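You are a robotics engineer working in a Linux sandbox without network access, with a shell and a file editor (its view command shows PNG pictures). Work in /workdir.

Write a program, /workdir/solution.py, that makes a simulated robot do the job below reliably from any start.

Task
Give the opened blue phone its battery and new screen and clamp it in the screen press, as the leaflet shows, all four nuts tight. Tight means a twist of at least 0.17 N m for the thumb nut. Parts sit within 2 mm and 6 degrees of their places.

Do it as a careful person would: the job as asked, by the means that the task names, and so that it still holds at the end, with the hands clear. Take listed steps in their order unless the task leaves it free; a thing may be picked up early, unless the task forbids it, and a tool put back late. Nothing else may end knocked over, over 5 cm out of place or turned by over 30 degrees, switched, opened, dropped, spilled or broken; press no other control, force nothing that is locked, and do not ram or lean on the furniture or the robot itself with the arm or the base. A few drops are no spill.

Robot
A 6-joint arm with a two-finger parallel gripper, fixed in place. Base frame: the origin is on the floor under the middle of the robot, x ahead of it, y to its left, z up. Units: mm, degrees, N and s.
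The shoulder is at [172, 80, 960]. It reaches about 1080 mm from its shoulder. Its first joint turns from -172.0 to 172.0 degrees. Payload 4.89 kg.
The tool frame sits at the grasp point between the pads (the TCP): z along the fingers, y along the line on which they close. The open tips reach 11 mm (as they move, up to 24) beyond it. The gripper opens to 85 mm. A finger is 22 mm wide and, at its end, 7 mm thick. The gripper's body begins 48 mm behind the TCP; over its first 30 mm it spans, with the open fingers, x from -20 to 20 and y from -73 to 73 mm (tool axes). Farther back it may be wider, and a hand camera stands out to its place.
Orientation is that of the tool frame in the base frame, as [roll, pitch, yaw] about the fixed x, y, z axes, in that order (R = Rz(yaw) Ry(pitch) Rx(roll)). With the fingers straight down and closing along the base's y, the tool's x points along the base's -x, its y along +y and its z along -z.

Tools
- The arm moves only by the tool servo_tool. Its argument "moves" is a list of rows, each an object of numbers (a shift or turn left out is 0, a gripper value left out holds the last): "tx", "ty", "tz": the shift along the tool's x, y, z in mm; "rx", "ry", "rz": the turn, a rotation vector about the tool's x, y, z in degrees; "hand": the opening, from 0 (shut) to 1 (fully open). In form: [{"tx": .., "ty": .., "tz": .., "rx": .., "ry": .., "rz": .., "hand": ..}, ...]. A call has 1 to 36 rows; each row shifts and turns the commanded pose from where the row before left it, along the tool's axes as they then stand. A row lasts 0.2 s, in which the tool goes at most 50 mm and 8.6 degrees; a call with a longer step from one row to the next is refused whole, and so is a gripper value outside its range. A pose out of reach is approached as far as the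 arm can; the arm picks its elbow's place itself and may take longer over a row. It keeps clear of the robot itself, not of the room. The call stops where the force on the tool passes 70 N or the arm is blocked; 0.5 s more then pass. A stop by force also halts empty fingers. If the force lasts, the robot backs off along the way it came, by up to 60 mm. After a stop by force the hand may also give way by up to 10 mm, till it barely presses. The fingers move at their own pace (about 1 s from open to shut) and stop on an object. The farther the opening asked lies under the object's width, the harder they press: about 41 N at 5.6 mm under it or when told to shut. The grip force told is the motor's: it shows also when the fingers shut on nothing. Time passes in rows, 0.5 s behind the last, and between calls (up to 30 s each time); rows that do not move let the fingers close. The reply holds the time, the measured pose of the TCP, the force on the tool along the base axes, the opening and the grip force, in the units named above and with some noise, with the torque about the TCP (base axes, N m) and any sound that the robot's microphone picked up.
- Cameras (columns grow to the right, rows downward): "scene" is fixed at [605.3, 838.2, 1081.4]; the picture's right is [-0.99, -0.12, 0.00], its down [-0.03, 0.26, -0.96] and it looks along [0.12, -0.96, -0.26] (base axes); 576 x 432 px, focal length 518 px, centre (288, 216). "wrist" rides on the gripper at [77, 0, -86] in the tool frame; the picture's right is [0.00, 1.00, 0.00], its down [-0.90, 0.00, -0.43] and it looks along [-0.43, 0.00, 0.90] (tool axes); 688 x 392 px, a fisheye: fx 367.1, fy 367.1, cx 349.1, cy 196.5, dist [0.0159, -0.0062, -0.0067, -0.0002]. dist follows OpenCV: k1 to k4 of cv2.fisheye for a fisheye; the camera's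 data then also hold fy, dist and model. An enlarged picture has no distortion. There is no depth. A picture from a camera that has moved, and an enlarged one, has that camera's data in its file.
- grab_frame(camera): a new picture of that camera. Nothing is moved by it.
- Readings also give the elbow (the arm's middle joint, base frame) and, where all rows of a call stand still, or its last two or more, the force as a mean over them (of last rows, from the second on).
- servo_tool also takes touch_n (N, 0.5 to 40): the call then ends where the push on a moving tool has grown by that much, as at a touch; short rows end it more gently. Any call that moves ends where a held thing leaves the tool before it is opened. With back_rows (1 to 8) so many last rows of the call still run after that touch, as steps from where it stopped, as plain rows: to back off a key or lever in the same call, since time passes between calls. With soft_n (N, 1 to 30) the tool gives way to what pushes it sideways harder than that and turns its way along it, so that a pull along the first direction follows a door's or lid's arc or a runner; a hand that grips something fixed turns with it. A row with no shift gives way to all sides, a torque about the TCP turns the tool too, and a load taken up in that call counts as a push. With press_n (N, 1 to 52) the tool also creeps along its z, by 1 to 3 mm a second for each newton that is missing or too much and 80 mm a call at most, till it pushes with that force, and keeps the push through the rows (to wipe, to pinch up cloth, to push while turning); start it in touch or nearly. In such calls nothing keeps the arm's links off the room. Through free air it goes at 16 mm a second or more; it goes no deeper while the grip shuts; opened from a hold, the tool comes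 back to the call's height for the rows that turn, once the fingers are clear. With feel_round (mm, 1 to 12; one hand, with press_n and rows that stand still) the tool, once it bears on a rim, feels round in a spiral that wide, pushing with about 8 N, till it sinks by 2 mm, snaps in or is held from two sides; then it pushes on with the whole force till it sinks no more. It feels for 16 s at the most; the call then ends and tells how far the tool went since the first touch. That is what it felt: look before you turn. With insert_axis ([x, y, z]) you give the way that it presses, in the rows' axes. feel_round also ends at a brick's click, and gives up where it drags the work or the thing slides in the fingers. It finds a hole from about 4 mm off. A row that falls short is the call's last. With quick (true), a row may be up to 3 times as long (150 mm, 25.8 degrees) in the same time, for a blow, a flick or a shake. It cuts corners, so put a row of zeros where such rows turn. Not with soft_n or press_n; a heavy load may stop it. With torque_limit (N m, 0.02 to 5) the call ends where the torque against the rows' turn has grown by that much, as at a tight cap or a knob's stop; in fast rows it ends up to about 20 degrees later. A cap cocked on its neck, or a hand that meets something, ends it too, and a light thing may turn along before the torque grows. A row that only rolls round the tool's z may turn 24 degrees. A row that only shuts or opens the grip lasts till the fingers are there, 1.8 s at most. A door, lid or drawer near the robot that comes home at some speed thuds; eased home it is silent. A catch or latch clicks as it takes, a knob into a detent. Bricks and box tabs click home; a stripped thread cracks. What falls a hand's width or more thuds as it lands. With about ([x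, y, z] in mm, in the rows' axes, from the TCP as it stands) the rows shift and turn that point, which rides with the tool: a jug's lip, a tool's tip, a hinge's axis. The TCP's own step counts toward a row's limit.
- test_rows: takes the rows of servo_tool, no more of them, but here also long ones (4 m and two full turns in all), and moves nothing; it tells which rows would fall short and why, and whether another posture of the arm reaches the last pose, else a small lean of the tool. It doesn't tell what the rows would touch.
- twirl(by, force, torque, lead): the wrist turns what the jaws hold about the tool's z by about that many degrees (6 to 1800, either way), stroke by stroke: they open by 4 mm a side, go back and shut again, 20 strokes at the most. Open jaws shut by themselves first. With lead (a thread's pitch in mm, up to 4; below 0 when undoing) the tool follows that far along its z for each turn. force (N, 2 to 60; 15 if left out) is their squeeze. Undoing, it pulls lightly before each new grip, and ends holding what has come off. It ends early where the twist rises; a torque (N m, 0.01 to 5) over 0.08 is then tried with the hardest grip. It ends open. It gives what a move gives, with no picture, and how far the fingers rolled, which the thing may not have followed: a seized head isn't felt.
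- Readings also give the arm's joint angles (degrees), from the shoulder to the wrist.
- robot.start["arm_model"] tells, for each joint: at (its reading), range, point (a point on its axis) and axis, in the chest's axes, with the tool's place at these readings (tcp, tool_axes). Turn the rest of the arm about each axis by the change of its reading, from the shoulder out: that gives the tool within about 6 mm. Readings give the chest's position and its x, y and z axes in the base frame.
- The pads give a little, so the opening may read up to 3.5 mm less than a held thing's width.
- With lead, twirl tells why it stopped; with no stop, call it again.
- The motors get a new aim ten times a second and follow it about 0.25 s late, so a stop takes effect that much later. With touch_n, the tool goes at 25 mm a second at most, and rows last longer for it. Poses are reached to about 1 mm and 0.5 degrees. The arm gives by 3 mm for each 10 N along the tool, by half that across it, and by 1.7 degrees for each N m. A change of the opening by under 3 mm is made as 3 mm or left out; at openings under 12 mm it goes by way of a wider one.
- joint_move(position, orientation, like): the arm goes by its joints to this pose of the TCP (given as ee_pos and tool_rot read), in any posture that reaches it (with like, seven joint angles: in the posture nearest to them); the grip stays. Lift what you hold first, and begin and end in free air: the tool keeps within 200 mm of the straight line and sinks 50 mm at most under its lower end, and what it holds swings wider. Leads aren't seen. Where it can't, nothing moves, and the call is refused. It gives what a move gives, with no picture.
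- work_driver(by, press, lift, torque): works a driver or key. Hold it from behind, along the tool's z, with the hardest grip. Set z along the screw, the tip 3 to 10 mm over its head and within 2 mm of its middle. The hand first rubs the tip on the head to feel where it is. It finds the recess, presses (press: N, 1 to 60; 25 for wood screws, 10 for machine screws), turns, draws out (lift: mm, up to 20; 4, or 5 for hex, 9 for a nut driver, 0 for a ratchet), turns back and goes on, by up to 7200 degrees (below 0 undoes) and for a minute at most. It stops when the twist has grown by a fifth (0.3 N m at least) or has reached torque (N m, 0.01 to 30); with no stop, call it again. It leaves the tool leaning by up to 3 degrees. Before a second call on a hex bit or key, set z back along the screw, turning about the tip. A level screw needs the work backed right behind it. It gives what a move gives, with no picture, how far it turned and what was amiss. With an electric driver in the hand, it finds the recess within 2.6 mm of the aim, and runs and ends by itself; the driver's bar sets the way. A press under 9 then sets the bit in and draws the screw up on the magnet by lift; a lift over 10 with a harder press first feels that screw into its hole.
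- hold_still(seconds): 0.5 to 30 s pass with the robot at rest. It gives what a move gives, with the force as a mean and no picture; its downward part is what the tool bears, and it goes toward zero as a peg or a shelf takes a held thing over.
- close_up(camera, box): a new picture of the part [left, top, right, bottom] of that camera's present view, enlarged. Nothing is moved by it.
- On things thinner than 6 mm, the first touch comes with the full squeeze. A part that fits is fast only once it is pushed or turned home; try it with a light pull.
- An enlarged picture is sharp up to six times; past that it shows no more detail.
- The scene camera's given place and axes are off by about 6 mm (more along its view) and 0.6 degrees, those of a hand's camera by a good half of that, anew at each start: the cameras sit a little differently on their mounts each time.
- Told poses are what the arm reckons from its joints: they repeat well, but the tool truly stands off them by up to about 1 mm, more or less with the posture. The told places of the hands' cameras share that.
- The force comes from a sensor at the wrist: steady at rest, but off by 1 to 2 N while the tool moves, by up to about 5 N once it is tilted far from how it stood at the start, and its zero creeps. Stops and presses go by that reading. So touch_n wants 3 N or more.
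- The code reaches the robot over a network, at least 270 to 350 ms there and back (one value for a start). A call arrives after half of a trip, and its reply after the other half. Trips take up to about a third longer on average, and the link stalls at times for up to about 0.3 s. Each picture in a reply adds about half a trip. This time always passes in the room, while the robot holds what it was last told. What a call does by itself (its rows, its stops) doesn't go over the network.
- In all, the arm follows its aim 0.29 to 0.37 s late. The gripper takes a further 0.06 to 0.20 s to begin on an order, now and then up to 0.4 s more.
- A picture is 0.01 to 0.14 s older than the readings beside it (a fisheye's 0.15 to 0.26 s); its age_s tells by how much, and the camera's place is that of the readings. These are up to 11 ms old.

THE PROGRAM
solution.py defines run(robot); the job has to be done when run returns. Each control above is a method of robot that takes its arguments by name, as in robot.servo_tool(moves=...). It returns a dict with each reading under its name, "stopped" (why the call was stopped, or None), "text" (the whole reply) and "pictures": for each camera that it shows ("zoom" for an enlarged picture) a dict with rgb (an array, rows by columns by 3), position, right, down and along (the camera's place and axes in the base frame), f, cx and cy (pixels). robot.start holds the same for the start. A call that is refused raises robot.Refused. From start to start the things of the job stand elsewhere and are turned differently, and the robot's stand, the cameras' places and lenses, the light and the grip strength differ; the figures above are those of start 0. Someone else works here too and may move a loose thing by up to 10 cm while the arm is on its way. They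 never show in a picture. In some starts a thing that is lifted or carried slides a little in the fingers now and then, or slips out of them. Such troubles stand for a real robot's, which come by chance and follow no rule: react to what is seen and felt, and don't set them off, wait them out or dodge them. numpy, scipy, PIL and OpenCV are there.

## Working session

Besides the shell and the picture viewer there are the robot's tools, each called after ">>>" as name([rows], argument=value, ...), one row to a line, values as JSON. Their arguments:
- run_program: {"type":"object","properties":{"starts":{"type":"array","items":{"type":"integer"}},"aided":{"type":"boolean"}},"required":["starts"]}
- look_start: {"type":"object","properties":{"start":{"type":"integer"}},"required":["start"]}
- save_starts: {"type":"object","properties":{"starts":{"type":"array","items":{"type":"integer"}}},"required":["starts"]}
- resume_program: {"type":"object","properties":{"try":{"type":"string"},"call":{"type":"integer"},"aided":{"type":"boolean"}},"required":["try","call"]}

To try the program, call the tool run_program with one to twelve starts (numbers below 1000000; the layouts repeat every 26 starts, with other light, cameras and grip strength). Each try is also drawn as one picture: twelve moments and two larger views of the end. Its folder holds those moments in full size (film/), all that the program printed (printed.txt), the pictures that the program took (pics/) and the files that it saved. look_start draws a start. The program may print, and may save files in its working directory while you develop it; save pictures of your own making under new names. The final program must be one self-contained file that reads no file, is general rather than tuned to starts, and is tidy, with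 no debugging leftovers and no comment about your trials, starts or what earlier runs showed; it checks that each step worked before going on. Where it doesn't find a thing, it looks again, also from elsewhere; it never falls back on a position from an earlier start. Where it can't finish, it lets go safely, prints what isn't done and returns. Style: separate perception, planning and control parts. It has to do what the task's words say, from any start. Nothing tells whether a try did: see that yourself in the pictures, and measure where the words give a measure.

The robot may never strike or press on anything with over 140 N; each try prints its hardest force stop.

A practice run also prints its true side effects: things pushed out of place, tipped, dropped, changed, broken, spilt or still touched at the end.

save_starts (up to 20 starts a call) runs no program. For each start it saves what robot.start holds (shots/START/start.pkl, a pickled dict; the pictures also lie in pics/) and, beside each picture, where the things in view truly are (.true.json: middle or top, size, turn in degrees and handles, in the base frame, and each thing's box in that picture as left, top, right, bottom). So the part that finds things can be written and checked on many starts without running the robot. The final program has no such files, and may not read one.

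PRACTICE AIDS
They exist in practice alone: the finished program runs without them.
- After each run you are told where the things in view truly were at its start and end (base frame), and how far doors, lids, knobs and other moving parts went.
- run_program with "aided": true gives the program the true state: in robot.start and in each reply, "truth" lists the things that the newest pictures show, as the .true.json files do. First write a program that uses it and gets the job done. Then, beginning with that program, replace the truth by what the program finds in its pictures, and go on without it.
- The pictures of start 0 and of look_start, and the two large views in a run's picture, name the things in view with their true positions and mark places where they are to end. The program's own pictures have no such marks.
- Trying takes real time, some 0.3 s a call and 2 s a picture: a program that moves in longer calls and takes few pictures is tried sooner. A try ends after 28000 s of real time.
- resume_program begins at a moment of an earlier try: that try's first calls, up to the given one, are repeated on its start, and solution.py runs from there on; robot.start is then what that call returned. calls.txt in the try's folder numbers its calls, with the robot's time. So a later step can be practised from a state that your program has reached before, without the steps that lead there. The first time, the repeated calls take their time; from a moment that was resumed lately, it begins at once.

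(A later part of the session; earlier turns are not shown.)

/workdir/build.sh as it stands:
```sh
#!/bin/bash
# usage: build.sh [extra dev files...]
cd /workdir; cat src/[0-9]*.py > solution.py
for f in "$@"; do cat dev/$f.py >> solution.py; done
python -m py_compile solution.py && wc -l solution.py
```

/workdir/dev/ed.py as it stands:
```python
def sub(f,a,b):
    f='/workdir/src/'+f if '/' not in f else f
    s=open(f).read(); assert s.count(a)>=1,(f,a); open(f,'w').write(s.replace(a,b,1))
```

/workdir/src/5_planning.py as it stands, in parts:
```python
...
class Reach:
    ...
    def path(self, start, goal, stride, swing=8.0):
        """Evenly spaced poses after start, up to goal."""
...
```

```bash
cd /workdir && cat src/3_perception.py src/5_planning.py
```

```text
# ======================================================================================
# Perception
# ======================================================================================

DIRECTIONS = 12
LYING = np.array([3, 3, 1.5, 0, 0, 3.0])   # how free a part is that lies flat: shifts, then turns


class View:
    """A picture of the wrist camera, with the hand's pose and opening when it was taken."""

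    def __init__(self, picture, tool, opening, mount):
        self.rgb = np.ascontiguousarray(picture["rgb"])
        self.log = cv2.GaussianBlur(np.log(self.rgb.astype(np.float32) + 20), (0, 0), 0.8)
        self.f, self.dist = picture["f"], picture.get("dist")
        self.centre = np.array([picture["cx"], picture["cy"]])
        self.tool, self.opening, self.mount = tool, opening, mount

    @property
    def camera(self):
        return self.tool @ self.mount

    def pixels(self, points):
        """Where points in the camera's own frame appear."""
        radius = np.hypot(points[..., 0], points[..., 1]) + 1e-9
        if self.dist is None:
            scale = 1 / np.maximum(points[..., 2], 1e-3)
        else:
            angle = np.arctan2(radius, points[..., 2])
            scale = angle * np.polyval([*self.dist[::-1], 1], angle * angle) / radius
        return self.centre + self.f * points[..., :2] * scale[..., None] - 0.5

    def project(self, points):
        return self.pixels(self.camera.inv()(points))

    def contains(self, uv):
        return ((uv > 2) & (uv < np.array(self.rgb.shape[1::-1]) - 3)).all(-1)

    def sample(self, uv):
        uv = uv.astype(np.float32)
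        return cv2.remap(self.log, uv[..., 0], uv[..., 1], cv2.INTER_LINEAR, borderMode=cv2.BORDER_REPLICATE)

    def shows(self, points, others):
        """Which points are in the picture and hidden neither by the hand nor by the others."""
        screens = (hand_solid(self.opening).at(self.tool) + others).grown([0.7, 0.7, 0])
        return self.contains(self.project(points)) & ~screens.hide(points, self.camera.p)


def visible_edges(view, kind, pose, others):
    edges = kind.edges
    eye = pose.inv()(view.camera.p)
    rays = eye - edges[:, :3]
    wall_shown = (np.cross(edges[:, 3:6], UP) * rays).sum(1) / rays[:, 2]
    sliver = (edges[:, 7] == CREST) & (wall_shown > 0) & (wall_shown < 0.12)
    behind = kind.solid.grown([-0.15, -0.15, -0.8]).hide(edges[:, :3], eye)
    return edges[~sliver & ~behind & view.shows(pose(edges[:, :3]), others)]


def in_picture(view, edges, pose):
    """The pixels, half-length vectors and normals of edges whose frame has this pose in the camera's."""
    uv = view.pixels(pose(edges[:, :3]))
    along = view.pixels(pose(edges[:, :3] + edges[:, 3:6] * edges[:, 6:7])) - uv
    return uv, along, along[:, ::-1] * [-1, 1] / np.linalg.norm(along, axis=1)[:, None]


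def edge_maps(log):
    """For each direction of the normal, how clearly an edge runs through each pixel (0 to 1)."""
    gx, gy = (cv2.Sobel(log, cv2.CV_32F, *order, scale=0.25) for order in ((1, 0), (0, 1)))
    xx, xy, yy = (gx * gx).sum(2), (gx * gy).sum(2), (gy * gy).sum(2)
    angles = np.arange(DIRECTIONS) * np.pi / DIRECTIONS
    across = np.sqrt(np.abs([math.cos(a) ** 2 * xx + math.sin(2 * a) * xy + math.sin(a) ** 2 * yy for a in angles]))
    strength = np.maximum(across - 1.2 * np.roll(across, DIRECTIONS // 2, 0), 0)
    return strength / (strength + 0.1)


def direction_of(normals):
    return np.rint(np.arctan2(normals[..., 1], normals[..., 0]) * DIRECTIONS / np.pi).astype(int) % DIRECTIONS


def sweep(view, edges, pose, spans, steps=8):
    """The pose on a grid within the spans (shifts, then turns) whose edges suit the picture best."""
    local = view.camera.inv() @ pose
    uv, _, normals = in_picture(view, edges, local)
    free = np.nonzero(spans)[0]
    flow = np.array([(view.pixels(local.nudged(np.eye(6)[k] * 0.1)(edges[:, :3])) - uv) * 10 for k in free])
    grid = np.array(list(itertools.product(np.linspace(-1, 1, 2 * steps + 1), repeat=len(free))))
    stride = max(np.linalg.norm(f, axis=1).mean() * spans[k] for f, k in zip(flow, free)) / steps
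    scale = min(1.0, 1.2 / stride)
    maps = edge_maps(cv2.resize(view.log, None, fx=scale, fy=scale, interpolation=cv2.INTER_AREA))
    moved = uv + np.tensordot(grid * spans[free], flow, 1)
    at = np.clip(((moved + 0.5) * scale).astype(int), 0, np.array(maps.shape[:0:-1]) - 1)
    scores = maps[direction_of(normals), at[..., 1], at[..., 0]].mean(1) - 0.01 * (grid ** 2).sum(1)
    step = np.zeros(6)
    step[free] = grid[scores.argmax()] * spans[free]
    return pose.nudged(step)


def match_edges(view, edges, pose, reach_mm):
    """For each sample the best picture edge within reach: its pixel, normal, clearness and px per mm."""
    uv, along, normals = in_picture(view, edges, pose)
    per_mm = view.f / np.linalg.norm(pose(edges[:, :3]), axis=1)
    reach = np.maximum(reach_mm * per_mm, 2.0)
    offsets = np.arange(-int(reach.max()) - 3, int(reach.max()) + 4)
    across = uv[:, None] + offsets[:, None] * normals[:, None]
    profile = np.mean([view.sample(across + k * along[:, None]) for k in (-1, -0.5, 0, 0.5, 1)], 0)
    slope = np.linalg.norm(profile[:, 2:] - profile[:, :-2], axis=2)
    before, here, after, offsets = slope[:, :-2], slope[:, 1:-1], slope[:, 2:], offsets[2:-2]
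    merit = (here >= before) * (here > after) * here / (here + 0.15) * np.exp(-1.4 * (offsets / reach[:, None]) ** 2)
    best = np.arange(len(uv)), merit.argmax(1)
    bend = np.minimum((before - 2 * here + after)[best], -1e-6)
    offset = offsets[best[1]] + np.clip(0.5 * (before - after)[best] / bend, -0.5, 0.5)
    clearness = (merit[best] > 0) * here[best] ** 2 / (here[best] ** 2 + 0.06 ** 2)
    return uv + offset[:, None] * normals, normals, clearness, per_mm


def register(sightings, place, sigma, reaches):
    """Fit numbers x, with prior spread sigma, so that the model edges fall on the pictures' edges.

    A sighting is a view with edges; place(x) gives each one's pose in its camera's frame.
    Returns x and the share of the edges that were found in place.
    """
    free, x = np.nonzero(sigma)[0], np.zeros(len(sigma))
    for reach in reaches:
        matches = [match_edges(view, edges, pose, reach) for (view, edges), pose in zip(sightings, place(x))]
        clearness, per_mm = (np.concatenate([m[k] for m in matches]) for k in (2, 3))

        def misses(values):
            return np.concatenate([((view.pixels(pose(edges[:, :3])) - m[0]) * m[1]).sum(1)
                                   for (view, edges), pose, m in zip(sightings, place(values), matches)])

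        first = miss = misses(x)
        jacobian = np.stack([(misses(x + np.eye(len(x))[k] * 0.01) - first) * 100 for k in free], 1)
        for _ in range(8):
            outlying = (miss / np.maximum(0.5 * reach * per_mm, 1.0)) ** 2
            weight = clearness / (1 + outlying) ** 2 / (1 + (0.6 * per_mm) ** 2)
            step = -np.linalg.solve(jacobian.T @ (jacobian * weight[:, None]) + np.diag(sigma[free] ** -2.0),
                                    jacobian.T @ (weight * first) + x[free] / sigma[free] ** 2)
            miss = first + jacobian @ step
        x[free] += step
    return x, float((clearness * np.exp(-0.5 * (miss / np.maximum(0.35 * per_mm, 0.8)) ** 2)).mean())


def fit(view, kind, pose, others, sigma=LYING, spans=None):
    """The pose near the given one at which a part suits the picture, and how well it does (0 to 1)."""
    sigma = np.array(sigma, float) * [1, 1, 1, 1, 1, kind.period > 0]
    edges = visible_edges(view, kind, pose, others)
    if spans is not None and len(edges) >= 12:
        pose = sweep(view, edges, pose, np.array(spans, float) * (sigma > 0))
        edges = visible_edges(view, kind, pose, others)
    if len(edges) < 12:
        return pose, 0.0
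    local = view.camera.inv() @ pose
    x, quality = register([(view, edges)], lambda x: [local.nudged(x)], sigma, (1.5, 1.0, 0.6, 0.6))
    return pose.nudged(x), quality


def calibrate(base_views, finger_views, base, mount, others):
    """Fit the camera's mount and the pose of the base together, from several sides of the base."""
    for reaches in ((8, 6, 4, 3, 2), (2, 1.5, 1, 0.6, 0.6)):
        for view in base_views + finger_views:
            view.mount = mount
        seen = [(view, visible_edges(view, BASE, base, others)) for view in base_views]
        seen = [(view, edges) for view, edges in seen if len(edges)]
        fingers = [(view, finger_edges(view.opening)) for view in finger_views if reaches[0] < 3]

        def place(x):
            to_camera = mount.nudged(x[6:]).inv()
            return [to_camera @ view.tool.inv() @ base.nudged(x) for view, _ in seen] + [to_camera] * len(fingers)

        x, quality = register(seen + fingers, place, np.array([5, 5, 5, 0, 0, 3, 4, 4, 6, 0.5, 0.5, 0.5]), reaches)
        base, mount = base.nudged(x), mount.nudged(x[6:])
    return base, mount, quality


# ======================================================================================
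# Planning
# ======================================================================================


@dataclass(eq=False)
class Thing:
    kind: Kind
    pose: Pose
    fitted: bool = False    # it has been put into the press

    @property
    def solid(self):
        return self.kind.solid.at(self.pose)


class Scene:
    """What is known of the bench."""

    def __init__(self, base):
        self.base = Thing(BASE, base, True)
        self.mat = base.p[2] - BASE.height
        self.things = [self.base]
        self.spread = self.base.solid.corners()[:, :2]    # points of the mat on which things have been seen
        self.taken = NOTHING    # room on the mat that is not free, though no part stands there

    def add(self, thing):
        self.things.append(thing)
        self.spread = np.r_[self.spread, thing.solid.corners()[:, :2]]
        if thing.kind.perch:
            self.taken += Boxes.of((-50, 50, -80, 80, -20, 0)).at(thing.pose)

    def solids(self, *but):
        return sum((thing.solid for thing in self.things if thing not in but), NOTHING)

    def loose(self, kind):
        return [thing for thing in self.things if thing.kind is kind and not thing.fitted]

    def move_base(self, pose):
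        """The base has been seen anew; what sits on it goes along."""
        shift = pose @ self.base.pose.inv()
        for thing in self.things:
            if thing.fitted:
                thing.pose = pose if thing is self.base else shift @ thing.pose

    def host(self, step):
        return next(t for t in self.things if t.fitted and t.kind is (BASE if step.ledge is None else PHONE))

    def seat(self, step):
        return self.host(step).pose @ step.seat

    def top(self, *but):
        return self.solids(*but).corners()[:, 2].max()

    @property
    def floor(self):
        return Boxes.of((-3000, 3000, -3000, 3000, self.mat - 200, self.mat - 4))


class Reach:
    """The arm's kinematics in closed form: which poses it can take."""

    ROLL_LIMIT = 172.5

    def __init__(self, start):
        model = start["arm_model"]
        points, axes = np.array(model["point"]) + start["chest position"], np.array(model["axis"])
        tcp = np.array(model["tcp"]) + start["chest position"]
        self.origin = points[0]
        self.span = sum(length(np.cross(points[b] - points[a], axes[1])) for a, b in ((1, 3), (3, 4)))
        self.hand = float((tcp - points[5]) @ axes[6])
        centre = tcp - self.hand * axes[6]
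        self.side = float((centre - self.origin) @ axes[1])
        self.wrist = float((points[5] - centre) @ axes[5])

    def solve(self, pose):
        """The first joint's angle, the arm's length to spare, and the last joint's angle."""
        z = pose.R[:, 2]
        centre = pose.p - self.hand * z - self.origin
        swing = math.degrees(math.atan2(centre[1], centre[0]) - math.asin(min(1, self.side / length(centre[:2]))))
        lift_axis = heading(swing + 90)
        wrist_axis = np.cross(lift_axis, z) / length(np.cross(lift_axis, z))
        spare = self.span - length(np.cross(centre + self.wrist * wrist_axis, lift_axis))
        roll = math.degrees(math.atan2(np.cross(wrist_axis, pose.R[:, 0]) @ z, wrist_axis @ pose.R[:, 0]))
        return swing, spare, roll

    def allows(self, pose, spare=4.0):
        _, left, roll = self.solve(pose)
        return left >= spare and abs(roll) <= self.ROLL_LIMIT

    def polar(self, point):
        x, y = point[:2] - self.origin[:2]
        return math.hypot(x, y), math.degrees(math.atan2(y, x))

    def point(self, radius, azimuth, z):
        return self.origin * [1, 1, 0] + radius * heading(azimuth) + z * UP

    def within(self, pose, spare=3.0):
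        """The pose, drawn towards the robot as far as it has to be."""
        inward = -heading(self.polar(pose.p)[1])
        for _ in range(5):
            pose = pose.moved(inward * max(0.0, spare - self.solve(pose)[1]))
        return pose

    def unwound(self, pose):
        """Spin and lean, the spin counted so that the last joint does not pass its stop."""
        swing, _, roll = self.solve(pose)
        spin, lean = spin_and_lean(pose)
        return swing - roll + wrap(spin - swing + roll), lean

    def path(self, start, goal, stride, swing=8.0):
        """Evenly spaced poses after start, up to goal."""
        (spin0, lean0), (spin1, lean1) = self.unwound(start), self.unwound(goal)
        turning = abs(spin1 - spin0) + length(lean1 - lean0)
        n = max(1, math.ceil(max(length(goal.p - start.p) / stride, turning / swing)))
        return [self.within(hand_pose(start.p + (goal.p - start.p) * t, spin0 + (spin1 - spin0) * t,
                                      lean0 + (lean1 - lean0) * t), 1.0) for t in np.arange(1, n + 1) / n]


@dataclass
class Grasp:
    tool: Pose       # in the part's frame
    width: float
    bite: float
    cost: float
    slack: float = 8.0      # how much wider than the part the fingers come down
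    aside: float = 0.0      # how far off centre they come down, along the closing line
    skew: float = 0.0       # how far off square they come down; shutting turns the part square

    def arrival(self, pose):
        """The hand's pose before it shuts on a part at this pose."""
        return pose @ Pose.flat(0, 0, 0, self.skew) @ self.tool @ Pose((0, self.aside, 0))

    @property
    def opening(self):
        return self.width + self.slack + 0.45 * abs(self.skew)


def grasps(kind, leans, offsets=(0.0,)):
    """The ways to take a part: from either end, leaning about the closing line, deep or by its top edges."""
    ways = [(spin, kind.width, kind.bite, 0.0) for spin in ((90, -90) if kind.period else range(0, 360, 15))]
    if kind is STOP:
        ways += [(spin, 70.0, kind.bite, 8.0) for spin in (0, 180)]
    elif kind.height == 8:
        ways += [(spin, kind.width, 3.0, 25.0) for spin in (90, -90)]
    for (spin, width, bite, cost), lean, offset in itertools.product(ways, leans, offsets):
        tool = hand_pose(offset * heading(spin), spin, (0, lean, 0))
        depth = tips_of(tool, width) + bite + (0.5 if lean else 0.0)
        cost += abs(lean) + abs(offset) / 3 + 1.5 * max(0, -lean - 12)     # a backward lean lowers the camera
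        yield Grasp(Pose(tool.p - tool.R[:, 2] * tip_reach(width) * [1, 1, 0] - UP * depth, tool.R), width, bite, cost)


def hand_clearance(tool, opening, obstacles):
    """How near the hand comes to the obstacles on its way down to this pose."""
    hand = hand_solid(opening).at(tool) + CAMERA_BODY.grown(5).at(tool)
    return min(hand.at(Pose(UP * rise)).gap(obstacles, 6.0) for rise in (0, 15))


def roomiest(grasp, pose, obstacles):
    """The grasp with the opening and the side step that suit the neighbours, and its clearance."""
    options = []
    for slack, aside in ((8, 0), (6, 0), (6, 1.5), (6, -1.5), (4, 0), (4, 0.8), (4, -0.8)):
        trial = replace(grasp, slack=slack, aside=aside)
        room = hand_clearance(trial.arrival(pose), trial.opening, obstacles)
        options.append((trial, min(room, slack / 2 - abs(aside))))
        if room >= 4:
            break
    return max(options, key=lambda option: option[1])


def alike(kind, pose):
    """The poses that cannot be told from this one."""
    return [pose @ Pose.flat(0, 0, 0, yaw) for yaw in np.arange(0, 360, kind.period or 30)]


def tips_of(tool, opening):
    """The height of the lowest point of the fingertips."""
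    return tool([0, 0, tip_reach(opening)])[2] - 8.0 * abs(tool.R[2, 0])


def letting_go(scene, step, tool, width):
    """The hand's pose for a seat; over a seat in the phone it has to stay higher, and the part falls the rest."""
    if step.ledge is None:
        return tool
    return tool.raised(max(0.0, scene.host(step).pose.p[2] + step.ledge + 0.5 - tips_of(tool, width)))


def can_deliver(scene, reach, thing, end, width):
    return (reach.allows(end) and reach.allows(end.raised(25), 2.0)
            and hand_clearance(end, width + 4, scene.solids(thing) + scene.floor) > 0)


def plan_transfer(scene, reach, thing, origin, goals, choices, step=None):
    """The best grasp among the choices, and the goal, for taking a thing to one of the goals; or None."""
    options = []
    for grasp in choices:
        roll = reach.solve(origin @ grasp.tool)[2]
        grasp = replace(grasp, skew=math.copysign(max(0.0, abs(roll) - reach.ROLL_LIMIT + 1), roll))
        start = grasp.arrival(origin)
        if reach.allows(start, 6.0) and reach.allows(start.raised(25)):
            grasp, room = roomiest(grasp, origin, scene.solids(thing) + scene.floor)
            cost = grasp.cost + 12 * max(0.0, 2.5 - room) ** 2 + abs(roll) / 60 + abs(grasp.skew)
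            if room > -1:
                options += [(cost + extra + abs(reach.solve(goal @ grasp.tool)[2]) / 60, grasp, goal)
                            for goal, extra in goals]
    for _, grasp, goal in sorted(options, key=lambda option: option[0]):
        end = letting_go(scene, step, goal @ grasp.tool, grasp.width) if step else goal @ grasp.tool
        if can_deliver(scene, reach, thing, end, grasp.width):
            return grasp, goal
    return None


def plan_fitting(scene, reach, thing, step, origin=None):
    """A grasp that takes the thing straight to its seat; leaning only if the seat is too far for an upright hand."""
    kind, seat = thing.kind, scene.seat(step)
    offsets = (0, -12, 12) if kind.width > 50 else (0,)
    upright = reach.solve(hand_pose(seat.p + UP * 40, 0))[1] > 3
    choices = grasps(kind, (0,) if upright or kind is NUT else range(-16, 17, 4), offsets)
    goals = [(pose, 0.0) for pose in alike(kind, seat)]
    return plan_transfer(scene, reach, thing, origin or thing.pose, goals, choices, step)


def plan_parking(scene, reach, thing, step):
    """A grasp, leaning if need be, that takes the thing to a free place within easy reach."""
    offsets = (0, -22, 22) if thing.kind.period and thing.kind is not STOP else (0,)
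    choices = grasps(thing.kind, range(-40, 41, 4), offsets)
    places = (place for place in itertools.islice(parking_places(scene, reach, thing), 150)
              if plan_fitting(scene, reach, thing, step, place[0]))
    return plan_transfer(scene, reach, thing, thing.pose, list(itertools.islice(places, 12)), choices)


def parking_places(scene, reach, thing):
    """Free poses on the mat within easy reach, among the other things, each with a cost."""
    kind = thing.kind
    obstacles = scene.solids(thing) + scene.taken
    hull = cv2.convexHull(scene.spread.astype(np.float32))
    room = kind.solid.grown([24, 12 if kind.period else 24, 0])
    _, azimuth = reach.polar(thing.pose.p)
    places = []
    for radius, swing in itertools.product(range(600, 890, 20), np.arange(-50, 50, 1.5)):
        p = reach.point(radius, azimuth + swing, scene.mat + kind.height)
        if cv2.pointPolygonTest(hull, (p[0], p[1]), True) > 25:
            places += [(length(p - thing.pose.p) / 15 + abs(twist) / 8, Pose.flat(*p, thing.pose.yaw + swing + twist))
                       for twist in ((0, -35, 35, -70, 70) if kind.period else (0,))]
    return ((pose, cost) for cost, pose in sorted(places, key=lambda place: place[0])
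            if room.at(pose).gap(obstacles, 1.0) > 0)


def plan_hooking(scene, reach, thing):
    """A path for the shut fingertips that swings one end of a long, far thing towards the robot; or None."""
    _, azimuth = reach.polar(thing.pose.p)
    half = np.abs(thing.kind.solid.corners()).max(0)
    outward = math.copysign(1, thing.pose.R[:, 0] @ heading(azimuth))
    others = scene.solids(thing)
    options = []
    for end, lean, spin in itertools.product((-1, 1), range(-16, 41, 4), (0, 165, 195)):
        R = hand_pose(UP, azimuth + spin, (0, lean, 0)).R
        for behind in range(4, 40, 2):
            tips = thing.pose([outward * (half[0] + behind), end * 0.65 * half[1], 2.5 - thing.kind.height])
            start = Pose(tips + UP * 8.0 * abs(R[2, 0]) - R[:, 2] * tip_reach(0), R)
            if hand_clearance(start, 0, thing.solid) > 2:
                break
        if reach.allows(start, 6.0) and hand_clearance(start, 0, others + scene.floor) > 1:
            pivot = thing.pose([0, -end * 0.5 * half[1], 0])
            swings = [Pose(pivot) @ Pose.flat(0, 0, 0, end * outward * a) @ Pose(-pivot) for a in range(0, 71, 5)]
            path = [Pose(swing(start.p), R) for swing in swings]
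            blocked = sum(thing.solid.at(swing).gap(others) < 2 or hand_clearance(pose, 0, others) < 2
                          for swing, pose in zip(swings[::2], path[::2]))
            if all(reach.allows(pose) for pose in path):
                nearer = end * thing.pose.R[:, 1] @ heading(azimuth)
                options.append((abs(lean) + 15 * blocked + 60 * nearer, path, swings[-3] @ thing.pose))
    return min(options, key=lambda option: option[0])[1:] if options else None
```

```bash
cd /workdir && cat src/6_control.py src/7_job.py
```

```text
# ======================================================================================
# Control
# ======================================================================================


class Trouble(Exception):
    """A step did not go as planned."""


class Arm:
    """Moves the hand to poses in the base frame, by rows relative to its commanded pose."""

    def __init__(self, robot):
        self.robot = robot
        self.reach = Reach(robot.start)
        self.note(robot.start)
        self.aim = self.pose
        self.holding = None     # the width of what is in the fingers

    def note(self, reply):
        self.pose = Pose(reply["ee_pos"], Rotation.from_euler("xyz", reply["tool_rot"], degrees=True).as_matrix())
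        self.opening, self.squeeze = reply["grip_width"], reply["gripper_force"]
        self.force = np.array(reply["contact_force"])
        self.reply = reply
        return reply

    def follow(self, poses, rest=1, opening=None, **options):
        """Run through the poses; returns why the arm stopped short, or None."""
        poses = poses + poses[-1:] * rest
        for first in range(0, len(poses), 36):
            rows = []
            for pose in poses[first:first + 36]:
                step, self.aim = self.aim.inv() @ pose, pose
                rows.append(dict(zip(("tx", "ty", "tz", "rx", "ry", "rz"), map(float, [*step.p, *turn_of(step.R)]))))
            if opening is not None:
                rows[0]["hand"] = min(1.0, opening / FULL_OPENING)
            reply = self.note(self.robot.servo_tool(moves=rows, **options))
            stopped = reply["stopped"] or ("out of reach" if "out of reach" in reply["text"] else None)
            if stopped:
                self.aim = self.pose
                break
        if self.holding and not self.has(self.holding):
            self.holding = None
            raise Trouble("the part slipped out of the fingers")
        if not stopped and length(self.force) < 5:
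            off = self.aim.inv() @ self.pose
            self.aim = self.aim.nudged((0.3 if length(off.p) < 1.2 else 0.7) * np.r_[off.p, turn_of(off.R)])
        return stopped

    def route(self, goals, stride):
        stops = [self.aim, *goals]
        return [pose for a, b in zip(stops, stops[1:]) for pose in self.reach.path(a, b, stride)]

    def move(self, *goals, opening=None):
        """Go through free air by way of the goals."""
        stopped = self.follow(self.route(goals, 30.0 if self.holding else 45.0), opening=opening)
        if stopped:
            raise Trouble(f"the arm stopped on its way ({stopped})")

    def travel(self, goal, height, opening=None):
        """Rise to the height, cross over, and come down to the goal."""
        goal = self.reach.within(goal)
        ends = [self.reach.within(pose.raised(max(0.0, height - pose.p[2]))) for pose in (self.aim, goal)]
        (spin0, lean0), (spin1, lean1) = (self.reach.unwound(pose) for pose in ends)
        if length(lean1 - lean0) > 8 and not self.holding:
            ends[1:1] = [self.reach.within(hand_pose(pose.p, spin)) for pose, spin in zip(ends, (spin0, spin1))]
        if opening is not None and self.aim.p[2] < height - 5:
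            self.move(ends.pop(0))
        self.move(*ends, goal, opening=opening)

    def settle(self, goal, shift, twist):
        """Come to the goal within these errors; as small steps are ignored, each try begins by backing off."""
        for _ in range(12):
            off = goal.inv() @ self.pose
            if (np.abs(off.p) <= shift).all() and abs(turn_of(off.R)[2]) <= twist or length(self.force) > 6:
                return
            self.move(goal.raised(2.5), goal.raised(2.5), goal)

    def feel_along(self, goals, force):
        """Go gently by way of the goals; returns whether something was met."""
        return self.follow(self.route(goals, 2.5), rest=0, touch_n=force) is not None

    def roll(self, angle, end, **options):
        """Turn about the tool's own axis, clockwise from above, while the TCP goes to `end`."""
        n = max(1, math.ceil(abs(angle) / 22))
        spin, start = spin_and_lean(self.aim)[0], self.aim.p
        return self.follow([hand_pose(start + (end - start) * k / n, spin - angle * k / n) for k in range(1, n + 1)],
                           rest=0, **options)

    def jaws(self, opening):
        self.holding = None
        self.note(self.robot.servo_tool(moves=[{"hand": float(np.clip(opening / FULL_OPENING, 0, 1))}]))

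    def grip(self, width):
        """Shut on a thing of this width; returns whether it is between the fingers."""
        self.jaws(width - 5.6)
        self.holding = width if self.has(width) else None
        return self.has(width)

    def has(self, width):
        return self.squeeze > 6 and width - 4 < self.opening < width + 1.5

    def twirl(self, **options):
        reply = self.note(self.robot.twirl(**options))
        self.aim, self.holding = self.pose, None
        return reply


class Eye:
    """The wrist camera."""

    def __init__(self, arm):
        self.arm = arm
        self.lens = arm.robot.start["pictures"]["wrist"]
        told = arm.pose.inv() @ Pose(self.lens["position"], self.axes(self.lens))
        self.told_turn, self.mount = told.R, told

    @staticmethod
    def axes(picture):
        return Rotation.from_matrix(np.column_stack([picture[k] for k in ("right", "down", "along")])).as_matrix()

    def view(self, picture):
        tool = Pose(self.arm.pose.p, self.axes(picture) @ self.told_turn.T)
        return View(picture, tool, self.arm.opening, self.mount)

    def look(self, points=None, margin=8):
        """A whole picture, or an enlarged one of the part of it that holds the points."""
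        if points is None:
            return self.view(self.arm.robot.grab_frame(camera="wrist")["pictures"]["wrist"])
        size = np.array(self.lens["rgb"].shape[1::-1])
        uv = np.clip(View(self.lens, self.arm.pose, 0, self.mount).project(points), 0, size)
        half = np.maximum(np.ptp(uv, axis=0) / 2 + margin, 58)
        middle = (uv.min(0) + uv.max(0)) / 2
        box = np.clip([middle - half, middle + half], 0, size).astype(int)
        return self.view(self.arm.robot.close_up(camera="wrist", box=box.ravel().tolist())["pictures"]["zoom"])


# ======================================================================================
# The job
# ======================================================================================

SEEN = 0.45         # the share of a part's edges that must be found for it to count as seen
ATTEMPTS = 8


class Job:
    def __init__(self, robot):
        self.arm = Arm(robot)
        self.reach = self.arm.reach
        self.eye = Eye(self.arm)
        self.scene = None
        self.held = None        # the thing in the fingers, and its grasp

    # ---- looking -------------------------------------------------------------------

    def calibrate(self, base):
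        """Look at the base from several sides to learn where the camera sits on the hand."""
        _, azimuth = self.reach.polar(base.p)
        corners = BASE.solid.grown(8).at(base).corners()
        views = []
        for spin, lean, back in ((0, -20, 70), (0, 0, 0), (-110, 0, 20), (110, 0, 20)):
            spot = base.p + UP * 150 - heading(azimuth) * back
            self.arm.travel(hand_pose(spot, azimuth + spin, (0, lean, 0)), spot[2], FULL_OPENING)
            views.append(self.eye.look(corners))
        self.arm.jaws(45)
        fingers = [self.eye.look(self.arm.pose(finger_edges(self.arm.opening)[:, :3]), 25)]
        base, self.eye.mount, quality = calibrate(views, fingers, base, self.eye.mount, NOTHING)
        log("calibrated", base, quality, self.eye.mount.p)
        return base

    def see(self, thing, view, sigma, spans=None):
        pose, quality = fit(view, thing.kind, thing.pose, self.scene.solids(thing), sigma, spans)
        log("see", thing.kind.name, pose, quality, (thing.pose.inv() @ pose))
        return pose, quality

    def see_base(self, view):
        pose, quality = self.see(self.scene.base, view, (2, 2, 0.2, 0, 0, 1), (3, 3, 0, 0, 0, 1.5))
        if quality < SEEN:
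            raise Trouble("the base is not where it was")
        self.scene.move_base(pose)

    def see_held(self, view):
        """Measure how the part sits in the fingers; it may have slid or swung between the pads."""
        thing, grasp = self.held
        thing.pose = view.tool @ grasp.tool.inv()
        closing = np.abs(grasp.tool.R[:, 1]) > 0.7
        pose, quality = self.see(thing, view, np.r_[np.where(closing, 0.3, [2, 2, 0.3]), np.where(closing, 1, 0.3)])
        if quality < 0.75 * thing.kind.clarity:
            slid = self.see(thing, view, np.r_[np.where(closing, 0.3, 3), np.where(closing, 5, 0.3)],
                            np.r_[np.where(closing, 0, [12, 12, 5]), np.where(closing, 12, 0)])
            if slid[1] > quality + 0.1:
                pose, quality = slid
        thing.pose, grasp.tool = pose, pose.inv() @ view.tool
        if quality < 0.3:
            raise Trouble(f"it is unclear how the {thing.kind.name} sits in the fingers")

    def inspect(self, thing):
        """Look at a loose part from close by."""
        radius, azimuth = self.reach.polar(thing.pose.p)
        height = max(self.clear_height(), thing.pose.p[2] + 105 + 0.8 * max(0.0, radius - 900))
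        self.arm.travel(hand_pose(self.reach.point(radius + 10, azimuth, height), azimuth), height, FULL_OPENING)
        view = self.eye.look(thing.solid.grown(14).corners())
        pose, quality = self.see(thing, view, (3, 3, 0.3, 0, 0, 3), (10, 10, 0, 0, 0, 8))
        if quality < 0.75 * thing.kind.clarity:
            raise Trouble(f"the {thing.kind.name} is not where it was")
        thing.pose = pose

    # ---- handling ------------------------------------------------------------------

    def clear_height(self):
        """The height of the TCP at which the hand, and what it holds, pass over everything."""
        if not self.held:
            return self.scene.top() + 35
        thing, grasp = self.held
        hanging = self.arm.pose.p[2] - thing.kind.solid.at(self.arm.pose @ grasp.tool.inv()).corners()[:, 2].min()
        return self.scene.top(thing) + 10 + max(hanging, 25.0)

    def pick(self, thing, grasp):
        kind = thing.kind

        def at_part():
            return grasp.arrival(thing.pose)

        self.arm.travel(at_part().raised(max(grasp.bite + 12, self.clear_height() - at_part().p[2])),
                        self.clear_height(), grasp.opening)
        if self.arm.follow(self.arm.route([at_part().raised(grasp.bite + 10)], 5.0), touch_n=8):
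            raise Trouble(f"the hand met something over the {kind.name}")
        view = self.eye.look(thing.solid.grown(4).corners())
        pose, quality = self.see(thing, view, (2, 2, 0.3, 0, 0, 1.5), (2.5, 2.5, 0, 0, 0, 1.5))
        if quality < SEEN:
            raise Trouble(f"the {kind.name} is no longer under the hand")
        thing.pose = pose
        if self.arm.feel_along([at_part().raised(grasp.bite + 2.5), at_part()], 6):
            raise Trouble(f"the fingers met something beside the {kind.name}")
        self.arm.settle(at_part(), (1, 1, 0.3 if grasp.bite < 4 else 0.7), 1)
        off = at_part().inv() @ self.arm.pose
        if not self.arm.grip(grasp.width):
            raise Trouble(f"the {kind.name} is not between the fingers")
        log("gripped", self.arm.opening, self.arm.squeeze, self.arm.force)
        grasp.tool = grasp.tool @ Pose(off.p * [1, 0, 1], turn(turn_of(off.R) * [0, 1, 0]))
        self.held = thing, grasp

    def let_go(self, slack):
        self.arm.jaws(self.held[1].width + slack)
        self.held = None

    def park(self, goal):
        """Set the held part down on the mat."""
        thing, grasp = self.held
        height = self.clear_height()
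        self.arm.travel((goal @ grasp.tool).raised(height - (goal @ grasp.tool).p[2]), height)
        self.see_held(self.eye.look(self.held_corners()))
        end = goal @ grasp.tool
        self.arm.move(end.raised(22))
        self.arm.feel_along([end.raised(-6)], 5)
        if self.arm.pose.p[2] > end.p[2] + 3:
            self.scene.taken += thing.kind.solid.at(goal)
            raise Trouble(f"something lies where the {thing.kind.name} was to be set down")
        thing.pose = goal
        self.let_go(8)

    def held_corners(self):
        thing, grasp = self.held
        return thing.kind.solid.grown(8).at(self.arm.pose @ grasp.tool.inv()).corners()

    def hook(self, thing, path, outcome):
        """Swing a far part nearer with the shut fingertips."""
        height = self.clear_height()
        self.arm.travel(path[0].raised(height - path[0].p[2]), height, 0)
        self.arm.move(path[0].raised(thing.kind.height + 25))
        if self.arm.feel_along(path[:1], 6):
            raise Trouble(f"the fingers met something behind the {thing.kind.name}")
        self.arm.feel_along(path[1:], 12)
        thing.pose = outcome

    def place(self, step, goal):
        """Carry the held part to its seat, correcting by sight on the way down, and let it go there."""
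        thing, grasp = self.held
        turned = self.scene.seat(step).inv() @ goal

        def target():
            return letting_go(self.scene, step, self.scene.seat(step) @ turned @ grasp.tool, grasp.width)

        height = self.clear_height()
        self.arm.travel(target().raised(height - target().p[2]), height)
        rises = [step.lead_in + 5, step.lead_in + 2] if step.ledge is None else [step.lead_in + 3, 3.5, 0]
        for rise in rises:
            view = self.eye.look(np.r_[self.scene.base.solid.corners(), self.held_corners()])
            self.see_held(view)
            self.see_base(view)
            if not can_deliver(self.scene, self.reach, thing, target(), grasp.width):
                raise Trouble(f"the {thing.kind.name} has slid too far in the fingers")
            here = target().raised(max(self.arm.aim.p[2] - target().p[2], rise + 2))
            if self.arm.follow(self.arm.route([here, target().raised(rise)], 5.0), touch_n=8):
                raise Trouble(f"the {thing.kind.name} met something over its seat")
        if step.ledge is None:
            self.arm.settle(target().raised(rises[-1]), (0.4, 0.4, 1), 0.3)
            self.push_home(target().raised(THREAD_START if thing.kind is NUT else 0))
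        else:
            self.arm.settle(target(), (0.25, 0.25, 0.3), 0.2)
        log("down", target().inv() @ self.arm.pose, self.arm.force)
        thing.pose = self.scene.seat(step) @ turned
        if thing.kind is NUT:
            self.spin_down(thing, THREAD_START - 0.7)
        else:
            self.let_go(3.2 if thing.kind is BATTERY else 5)

    def push_home(self, end):
        """Lower the held part until it bears; a catch on the way gets a second, firmer try."""
        for force in (7, 12):
            self.arm.feel_along([end.raised(-2)], force)
            if self.arm.pose.p[2] < end.p[2] + 1.5:
                return
            log("caught", end.inv() @ self.arm.pose, self.arm.force)
            self.arm.move(end.raised(self.arm.pose.p[2] - end.p[2] + 2.5))
        raise Trouble(f"the {self.held[0].kind.name} does not go home")

    def spin_down(self, nut, travel):
        """Run the nut in the fingers down its thread in long strokes; stops early if it binds."""
        self.held = None
        spot = np.r_[nut.pose.p[:2], self.arm.pose.p[2]]
        left = 360.0 * travel / THREAD_PITCH
        while True:
            stroke = np.clip(165 - self.reach.solve(self.arm.aim)[2], 0, left)
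            spot = spot - UP * THREAD_PITCH * stroke / 360
            bound = self.arm.roll(stroke, spot, torque_limit=0.1)
            log("stroke", stroke, bound, self.arm.force, self.arm.reply["ft_torque"][2], self.arm.pose.p - spot)
            self.arm.jaws(NUT.width + 7)
            left -= stroke
            if bound or left < 5:
                return
            self.arm.aim = Pose(self.arm.pose.p, self.arm.aim.R)
            self.arm.roll(-min(left, 165 + self.reach.solve(self.arm.aim)[2]), spot)
            if not self.arm.grip(NUT.width):
                raise Trouble("the nut is no longer on its stud")

    def check_seated(self, thing, step):
        """Step back and see that the part sits in its place."""
        self.arm.travel(self.arm.aim.raised(max(45, self.clear_height() - self.arm.aim.p[2])), 0)
        self.arm.jaws(FULL_OPENING)
        view = self.eye.look(self.scene.base.solid.corners())
        thing.fitted = True
        try:
            self.see_base(view)
        finally:
            thing.fitted = False
        seat = thing.pose
        pose, quality = self.see(thing, view, (1, 1, 1.5, 1, 1, 1))
        off = seat.inv() @ pose
        log("placed", thing.kind.name, off, quality)
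        if quality < SEEN or length(off.p[:2]) > 1.8 or abs(off.p[2]) > 1.6 or abs(off.yaw) > 3 or off.tilt > 2:
            raise Trouble(f"the {thing.kind.name} is not seated")
        thing.pose, thing.fitted = self.see(thing, view, (1, 1, 0, 0, 0, 1))[0], True

    def recover(self):
        """After a mishap: raise the hand, set down what it still holds, and take stock anew."""
        if not self.arm.holding:
            self.held = None
            self.arm.jaws(self.arm.opening + 4)
        self.arm.travel(self.arm.aim.raised(max(0.0, self.clear_height() - self.arm.aim.p[2])), 0)
        if self.held:
            thing, grasp = self.held
            thing.pose = self.arm.pose @ grasp.tool.inv()
            for goal, _ in parking_places(self.scene, self.reach, thing):
                if can_deliver(self.scene, self.reach, thing, goal @ grasp.tool, grasp.width):
                    return self.park(goal)
        self.take_stock()

    # ---- the steps -----------------------------------------------------------------

    def try_step(self, step):
        """One move towards getting a part in; returns whether it is in."""
        scene, reach = self.scene, self.reach
        if not scene.loose(step.kind):
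            raise Trouble(f"no {step.kind.name} was found")
        thing = min(scene.loose(step.kind), key=lambda t: reach.polar(t.pose.p)[0])
        self.inspect(thing)
        if way := plan_fitting(scene, reach, thing, step):
            log("plan fit", step.kind.name, spin_and_lean(way[0].tool), way[0].tool.p, way[0].slack, way[0].aside)
            self.pick(thing, way[0])
            self.place(step, way[1])
            self.check_seated(thing, step)
            return True
        if way := plan_parking(scene, reach, thing, step):
            log("plan park", step.kind.name, spin_and_lean(way[0].tool), way[0].tool.p, way[0].slack, way[0].aside, way[1])
            self.pick(thing, way[0])
            self.park(way[1])
        elif way := plan_hooking(scene, reach, thing):
            log("plan hook", way[0][0], spin_and_lean(way[0][0]), way[1])
            self.hook(thing, *way)
            self.take_stock()
        else:
            raise Trouble(f"there is no way to take the {step.kind.name}")
        return False

    def persist(self, action, *arguments):
        """Repeat an action until it reports success, recovering from mishaps in between."""
        mishap = None
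        for _ in range(ATTEMPTS):
            try:
                if mishap or self.held:
                    self.recover()
                    mishap = None
                    if self.held:
                        continue
                if action(*arguments):
                    return
            except Trouble as trouble:
                log("TROUBLE", trouble)
                mishap = trouble
        raise mishap or Trouble("the part could not be brought within reach")

    def turn_nut(self, nut, torque):
        """Turn a nut until it takes the torque; returns how far it went."""
        swing = self.reach.solve(hand_pose(nut.pose.p, 0))[0]
        at_nut = hand_pose(nut.pose.p + UP * (tip_reach(NUT.width) - NUT.bite), swing + 40)
        self.arm.travel(at_nut.raised(NUT.bite + 14), self.clear_height(), NUT.width + 10)
        if self.arm.feel_along([at_nut], 8):
            raise Trouble("the fingers met something beside a nut")
        for _ in range(2):
            reply = self.arm.twirl(by=400, torque=torque, lead=THREAD_PITCH)
            log("twirl", torque, reply["stopped"], reply["ft_torque"], reply["text"].split("chest axes")[0].split("\n")[0], {k: v for k, v in reply.items() if k in ("fingers rolled", "strokes") or "tw" in k})
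            if reply["stopped"]:
                break

    def tighten(self):
        nuts = [thing for thing in self.scene.things if thing.kind is NUT and thing.fitted]
        for torque in (0.05, NUT_TORQUE, NUT_TORQUE):
            for nut in nuts:
                self.turn_nut(nut, torque)
        return True

    def run(self):
        self.survey()
        for step in LEAFLET:
            self.persist(self.try_step, step)
        self.persist(self.tighten)
        self.arm.travel(self.arm.aim.raised(120), 0)
        self.eye.look(self.scene.base.solid.corners())

    def outposts(self):
        """Poses from which the bench is searched."""
        radius, azimuth = self.reach.polar(self.scene.base.pose.p)
        far = np.clip(radius - 80, 620, 740)
        for out, swing, spin in ((far, 17, 0), (far, -2, 0), (far, -21, 0), (470, -20, 0), (470, 15, 0)):
            yield hand_pose(self.reach.point(out, azimuth + swing, self.scene.mat + 320), azimuth + swing + spin)


def run(robot):
    Job(robot).run()
```

```bash
cd /workdir && cat dev/aided.py dev/debug.py dev/plantest.py dev/show.py dev/ed.py dev/tile.py dev/layouts.py; ls runs; nproc; free -g
```

```text
KINDS = {k.name: k for k in (BASE, STOP, THICK_PAD, TOP_PAD, PLATE, PHONE, BATTERY, SCREEN, BAR, NUT)}
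def true_pose(t):
    k = KINDS[t['name']]
    z = {BASE: t['foot_top_z'][0] + 14, SCREEN: t['centre'][2] + 1.5}.get(k, t['foot_top_z'][1])
    P = Pose.flat(*t['centre'][:2], z, t['yaw'] + (-90 if k in (STOP, BAR) else 0))
    return P @ Pose((-4.5, 0, 0)) if k is STOP else P
def aided_stock(self):
    sc = self.scene; sc.things = [t for t in sc.things if t.fitted]
    for pose in self.outposts():
        self.arm.travel(pose, pose.p[2], FULL_OPENING)
        r = self.arm.robot.grab_frame(camera='wrist'); v = self.eye.view(r['pictures']['wrist'])
        DBG['s'] = DBG.get('s', 0) + 1
        pickle.dump(dict(pic=r['pictures']['wrist'], tool=(v.tool.p, v.tool.R), mount=(v.mount.p, v.mount.R), opening=v.opening, truth=r['truth'], base=(sc.base.pose.p, sc.base.pose.R)), open(f"s{DBG['s']:02d}.pkl", 'wb'))
        for t in r['truth'] + (self.arm.robot.start['truth'] if DBG['s'] == 5 else []):
            if t['name'] in KINDS and t['name'] != 'press base':
                P = true_pose(t).raised(sc.mat - 742)
                if not any(o.kind.name == t['name'] and length(o.pose.p - P.p) < 6 for o in sc.things):
                    sc.add(Thing(KINDS[t['name']], P))
                    if DBG['s'] > 5 or t['tilt']: log('stock', t['name'], t['centre'], t['yaw'], t['tilt'])
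def aided_survey(self):
    T = self.arm.robot.start['truth']
    for az in (0, -35):
        self.arm.travel(hand_pose(self.reach.point(620, az, 1080), az), 1080, FULL_OPENING)
        r = self.arm.robot.grab_frame(camera='wrist'); v = self.eye.view(r['pictures']['wrist'])
        pickle.dump(dict(pic=r['pictures']['wrist'], tool=(v.tool.p, v.tool.R), mount=(v.mount.p, v.mount.R), opening=v.opening, truth=r['truth']), open(f"b{-az:02d}.pkl", 'wb'))
    self.scene = Scene(self.calibrate(true_pose([t for t in T if t['name'] == 'press base'][0])))
    self.take_stock()
Job.survey = aided_survey; Job.take_stock = aided_stock

import pickle, time
np.set_printoptions(suppress=True, precision=2, linewidth=200)
Pose.__repr__ = lambda s: f"<{s.p[0]:.2f} {s.p[1]:.2f} {s.p[2]:.2f} r {turn_of(s.R)[0]:.1f} {turn_of(s.R)[1]:.1f} yaw {s.yaw:.2f}>"
DBG = dict(n=0, arm=None, fits=[])
def log(*a):
    print(f"[{DBG['arm'].reply.get('clock', 0):.0f}s]" if DBG['arm'] else '', *[round(float(x), 2) if isinstance(x, (float, np.floating)) else x for x in a], flush=True)
_init = Arm.__init__
def _arm_init(self, robot): _init(self, robot); DBG['arm'] = self
Arm.__init__ = _arm_init
_look = Eye.look
def _eye_look(self, *a, **k):
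    v = _look(self, *a, **k); DBG['n'] += 1; v.n = DBG['n']; v.canvas = v.rgb[:, :, ::-1].copy()
    pickle.dump(dict(jpg=cv2.imencode('.jpg', v.canvas, [1, 97])[1], f=v.f, cx=v.centre[0], cy=v.centre[1], dist=v.dist, tool=(v.tool.p, v.tool.R), mount=(v.mount.p, v.mount.R), opening=v.opening), open(f'v{v.n:03d}.pkl', 'wb'))
    return v
Eye.look = _eye_look
_fit = fit
def fit(view, kind, pose, others, *a, **k):
    p, q = _fit(view, kind, pose, others, *a, **k)
    if hasattr(view, 'n'):
        col = (255, 0, 255) if kind is BASE else (0, 255, 0) if q > .4 else (0, 0, 255)
        for u in view.project(p(visible_edges(view, kind, p, others)[:, :3])): cv2.circle(view.canvas, tuple(np.rint(u * 16).astype(int)), 14, col, -1, cv2.LINE_AA, 4)
        cv2.putText(view.canvas, str(view.n), (5, 22), 0, .7, (0, 255, 255), 2)
        cv2.imwrite(f'v{view.n:03d}.jpg', view.canvas)
        pickle.dump((view.n, kind.name, (pose.p, pose.R), (others.centres, others.axes, others.halves), a, k, (p.p, p.R), q), open('fits.pkl', 'ab'))
        DBG['last'] = view.n
    return p, q
_log = log
def log(*a): _log(*(((f"v{DBG.get('last')}",) if a[0] == 'see' else ()) + a))
import sys
sys.stdout = open('log.txt', 'w')
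_run = run
def run(robot):
    try: _run(robot)
    except Exception:
        import traceback; traceback.print_exc(file=sys.stdout); sys.stdout.flush(); print('CRASH', traceback.format_exc()[-300:], file=sys.stderr)
_note = Arm.note
def _arm_note(self, reply):
    r = _note(self, reply)
    known = ('clock', 'ee_pos', 'tool_rot', 'contact_force', 'mean force', 'ft_torque', 'grip_width', 'gripper_force', 'joint', 'elbow', 'chest', 'truth', 'fingers rolled', 'strokes')
    extra = [l for l in reply.get('text', '').split('\n') if l.strip() and not l.startswith(known)]
    if extra and DBG['arm']: log('  !', ' | '.join(extra)[:300])
    return r
Arm.note = _arm_note
import sys,json,pickle,time,os; os.chdir('/tmp'); out=sys.stdout; sys.path.insert(0,'/workdir')
from solution import *
import solution; sys.stdout=out
if not hasattr(solution,'true_pose'): exec(open('/workdir/dev/aided.py').read().split('def aided_stock')[0])
for s in map(int,sys.argv[1:] or range(26)):
    t0=time.time(); st=pickle.load(open(f'/workdir/shots/{s}/start.pkl','rb')); reach=Reach(st); T={}
    for c in('scene','wrist'):
        for t in json.load(open(f'/workdir/shots/{s}/pics/000_{c}.true.json'))['things']: T[(t['name'],tuple(t['centre']))]=t
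    sc=Scene(true_pose([t for t in T.values() if t['name']=='press base'][0]))
    for t in T.values():
        if t['name'] in KINDS and t['name']!='press base': sc.add(Thing(KINDS[t['name']],true_pose(t)))
    o=[]
    for step in LEAFLET:
        if not sc.loose(step.kind): o.append('?'); continue
        th=min(sc.loose(step.kind),key=lambda t:reach.polar(t.pose.p)[0]); d=step.kind.name.split()[-1][:4]
        if step.ledge is not None and not any(t.kind is PHONE and t.fitted for t in sc.things): continue
        for i in range(4):
            if w:=plan_fitting(sc,reach,th,step):
                g=w[0]; room=roomiest(g,th.pose,sc.solids(th))[1]; l=spin_and_lean(g.tool)[1][1]
                if room<2.4 or l or g.width==70 or g.bite!=step.kind.bite: d+=f'(room {room:.1f} w{g.width:.0f} l{l:.0f} b{g.bite})'
                th.pose,th.fitted=w[1],True; break
            if w:=plan_parking(sc,reach,th,step): d+=f' P{spin_and_lean(w[0].tool)[1][1]:.0f}w{w[0].width:.0f}'; th.pose=w[1]
            elif w:=plan_hooking(sc,reach,th): d+=f' H{spin_and_lean(w[0][0])[1][1]:.0f}'; th.pose=w[1]
            else: d+=' NONE'; break
        if len(d)>4: o.append(d)
    print(s,f'{time.time()-t0:.0f}s',' | '.join(o),flush=True)
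import sys,glob,cv2; sys.path.insert(0,'/workdir/dev')
from tile import tile
d=sorted(glob.glob(f'/workdir/runs/{sys.argv[1]}'))[-1]; cols=int(sys.argv[2]); size=int(sys.argv[3])
ns=[]
for a in sys.argv[4:]:
    ns+=list(range(int(a.split('-')[0]),int(a.split('-')[-1])+1))
import pickle,os
def get(n):
    f=f'{d}/v{n:03d}.jpg'
    return cv2.imread(f) if os.path.exists(f) else cv2.imdecode(pickle.load(open(f[:-3]+'pkl','rb'))['jpg'],1)
tile([get(n) for n in ns],cols,'/tmp/a.png',size or None)
def sub(f,a,b):
    f='/workdir/src/'+f if '/' not in f else f
    s=open(f).read(); assert s.count(a)>=1,(f,a); open(f,'w').write(s.replace(a,b,1))
import sys,cv2,numpy as np
def tile(ims,cols,out=None,size=None):
    if size: ims=[cv2.resize(m,(int(m.shape[1]*size/max(m.shape[:2])),int(m.shape[0]*size/max(m.shape[:2]))),interpolation=cv2.INTER_AREA) for m in ims]
    ims=[m if m.ndim==3 else cv2.cvtColor(m,cv2.COLOR_GRAY2BGR) for m in ims]
    H=max(m.shape[0] for m in ims); W=max(m.shape[1] for m in ims)
    rows=(len(ims)+cols-1)//cols
    o=np.zeros((rows*H,cols*W,3),np.uint8)
    for i,m in enumerate(ims): o[i//cols*H:i//cols*H+m.shape[0],i%cols*W:i%cols*W+m.shape[1]]=m
    if out: cv2.imwrite(out,o)
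    return o
if __name__=='__main__':
    tile([cv2.imread(f) for f in sys.argv[4:]],int(sys.argv[2]),sys.argv[1],int(sys.argv[3]) or None)
import sys; sys.path.insert(0,'/workdir/dev')
from tile import tile
import json,cv2,numpy as np,math
col={'press base':(60,60,60),'end stop':(0,0,220),'thick pad':(0,0,0),'top pad':(0,160,0),'opened phone':(220,80,0),'flat battery':(0,140,255),'new screen':(200,0,200),'press plate':(150,150,150),'clamp bar':(0,200,220),'thumb nut':(0,110,160)}
ims=[]
for s in range(26):
    T={}
    for c in('scene','wrist'):
        for t in json.load(open(f'shots/{s}/pics/000_{c}.true.json'))['things']: T[(t['name'],tuple(t['centre']))]=t
    B=[t for t in T.values() if t['name']=='press base'][0]
    az=math.atan2(B['centre'][1],B['centre'][0]-60) if s==7 else 0
    im=np.full((330,520,3),255,np.uint8)
    def px(p):
        x,y=p[0]-60,p[1]; x,y=x*math.cos(az)+y*math.sin(az),-x*math.sin(az)+y*math.cos(az)
        return (int(260-y*.5),int(330-(x-450)*.5))
    cv2.circle(im,px((60,0)),int(925*.5),(180,180,180),1)
    for t in T.values():
        a=math.radians(t['yaw']); R=np.array([[math.cos(a),-math.sin(a)],[math.sin(a),math.cos(a)]])
        P=np.array([px(R@(np.array(k)*t['size'][:2]/2)+t['centre'][:2]) for k in[(1,1),(1,-1),(-1,-1),(-1,1)]])
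        cv2.polylines(im,[P],True,col.get(t['name'],(255,200,150)),2 if t['name'] in col else 1)
        if t['name']=='press base': cv2.circle(im,px(R@[0,-85]+t['centre'][:2]),5,(0,220,255),-1)
    cv2.putText(im,str(s),(5,20),0,.7,(0,0,0),2); cv2.rectangle(im,(0,0),(519,329),(0,0,0))
    ims.append(im)
tile(ims[:12],3,'/tmp/a.png'); tile(ims[12:],4,'/tmp/b.png')
002_start1
004_start0
005_start0
006_start0
007_start0
008_start0
009_start0
010_start0
010_start2
010_start23
010_start7
011_start4
012_start0
013_start0
014_start0
015_start0
016_start0
016_start3
017_start0
2
               total        used        free      shared  buff/cache   available
Mem:               3           0           3           0           0           3
Swap:              0           0           0
```

View /workdir/start0/pics/000_scene.png

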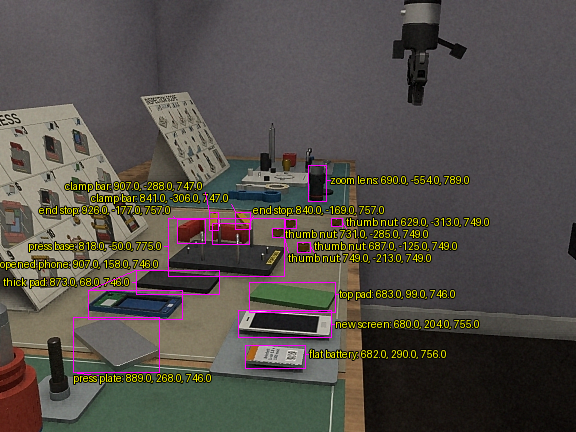

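```bash
cd /workdir && python - <<'E'
import sys; sys.path.insert(0,'dev')
from ed import sub
sub('5_planning.py',"itertools.product((-1, 1), range(-16, 41, 4), (0, 165, 195)):","itertools.product((-1, 1), range(-16, 49, 4), (0, 165, 195)):")
sub('5_planning.py',"end * 0.65 * half[1], 2.5","end * 0.7 * half[1], 2.5")
E
./build.sh debug aided && python dev/plantest.py; python dev/layouts.py
```

```text
1273 solution.py
0 0s pad(room 2.3 w58 l0 b6)
1 0s pad(room 2.1 w58 l0 b6)
2 1s stop P32w70 | bar P0w16
3 0s 
4 0s 
5 0s bar P-12w16
6 2s bar H-16 P-8w16 | bar NONE | nut P-4w24
7 0s 
8 1s bar H20 P-8w16
9 2s stop P-12w16 | plat P0w58 | nut P-4w24
10 2s stop P-8w70 | nut P-4w24
11 3s stop P36w70 | pad P-4w58 | plat P0w58 | nut P-4w24 | nut P20w24
12 3s phon P-4w58 | plat P-8w58 | nut P-12w24 | nut P16w24
13 2s plat P-12w58 | nut P-4w24 | nut P-12w24
14 2s bar H40 P-24w16 | nut P-4w24 | nut P-12w24
15 3s stop P-8w70 | pad(room -0.8 w58 l0 b6) | plat P-8w58 | nut P-12w24 | nut P20w24
16 1s bar P20w16 | nut P-4w24
17 0s pad(room 0.9 w58 l0 b6)
18 3s stop(room 4.0 w70 l0 b16) | stop P36w16 | plat P-8w58 | nut P-12w24 | nut P16w24
19 0s stop P20w16
20 1s nut P-8w24
21 2s stop P20w16 | nut P-12w24 | nut P-12w24
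22 2s stop P-4w16 | stop P24w70 | pad P0w58 | plat P-8w58 | bar P-4w16
23 1s stop P-8w16 | nut P24w24
24 1s stop P-8w16 | pad P0w58 | bar P-4w16
25 0s bar P16w16
```

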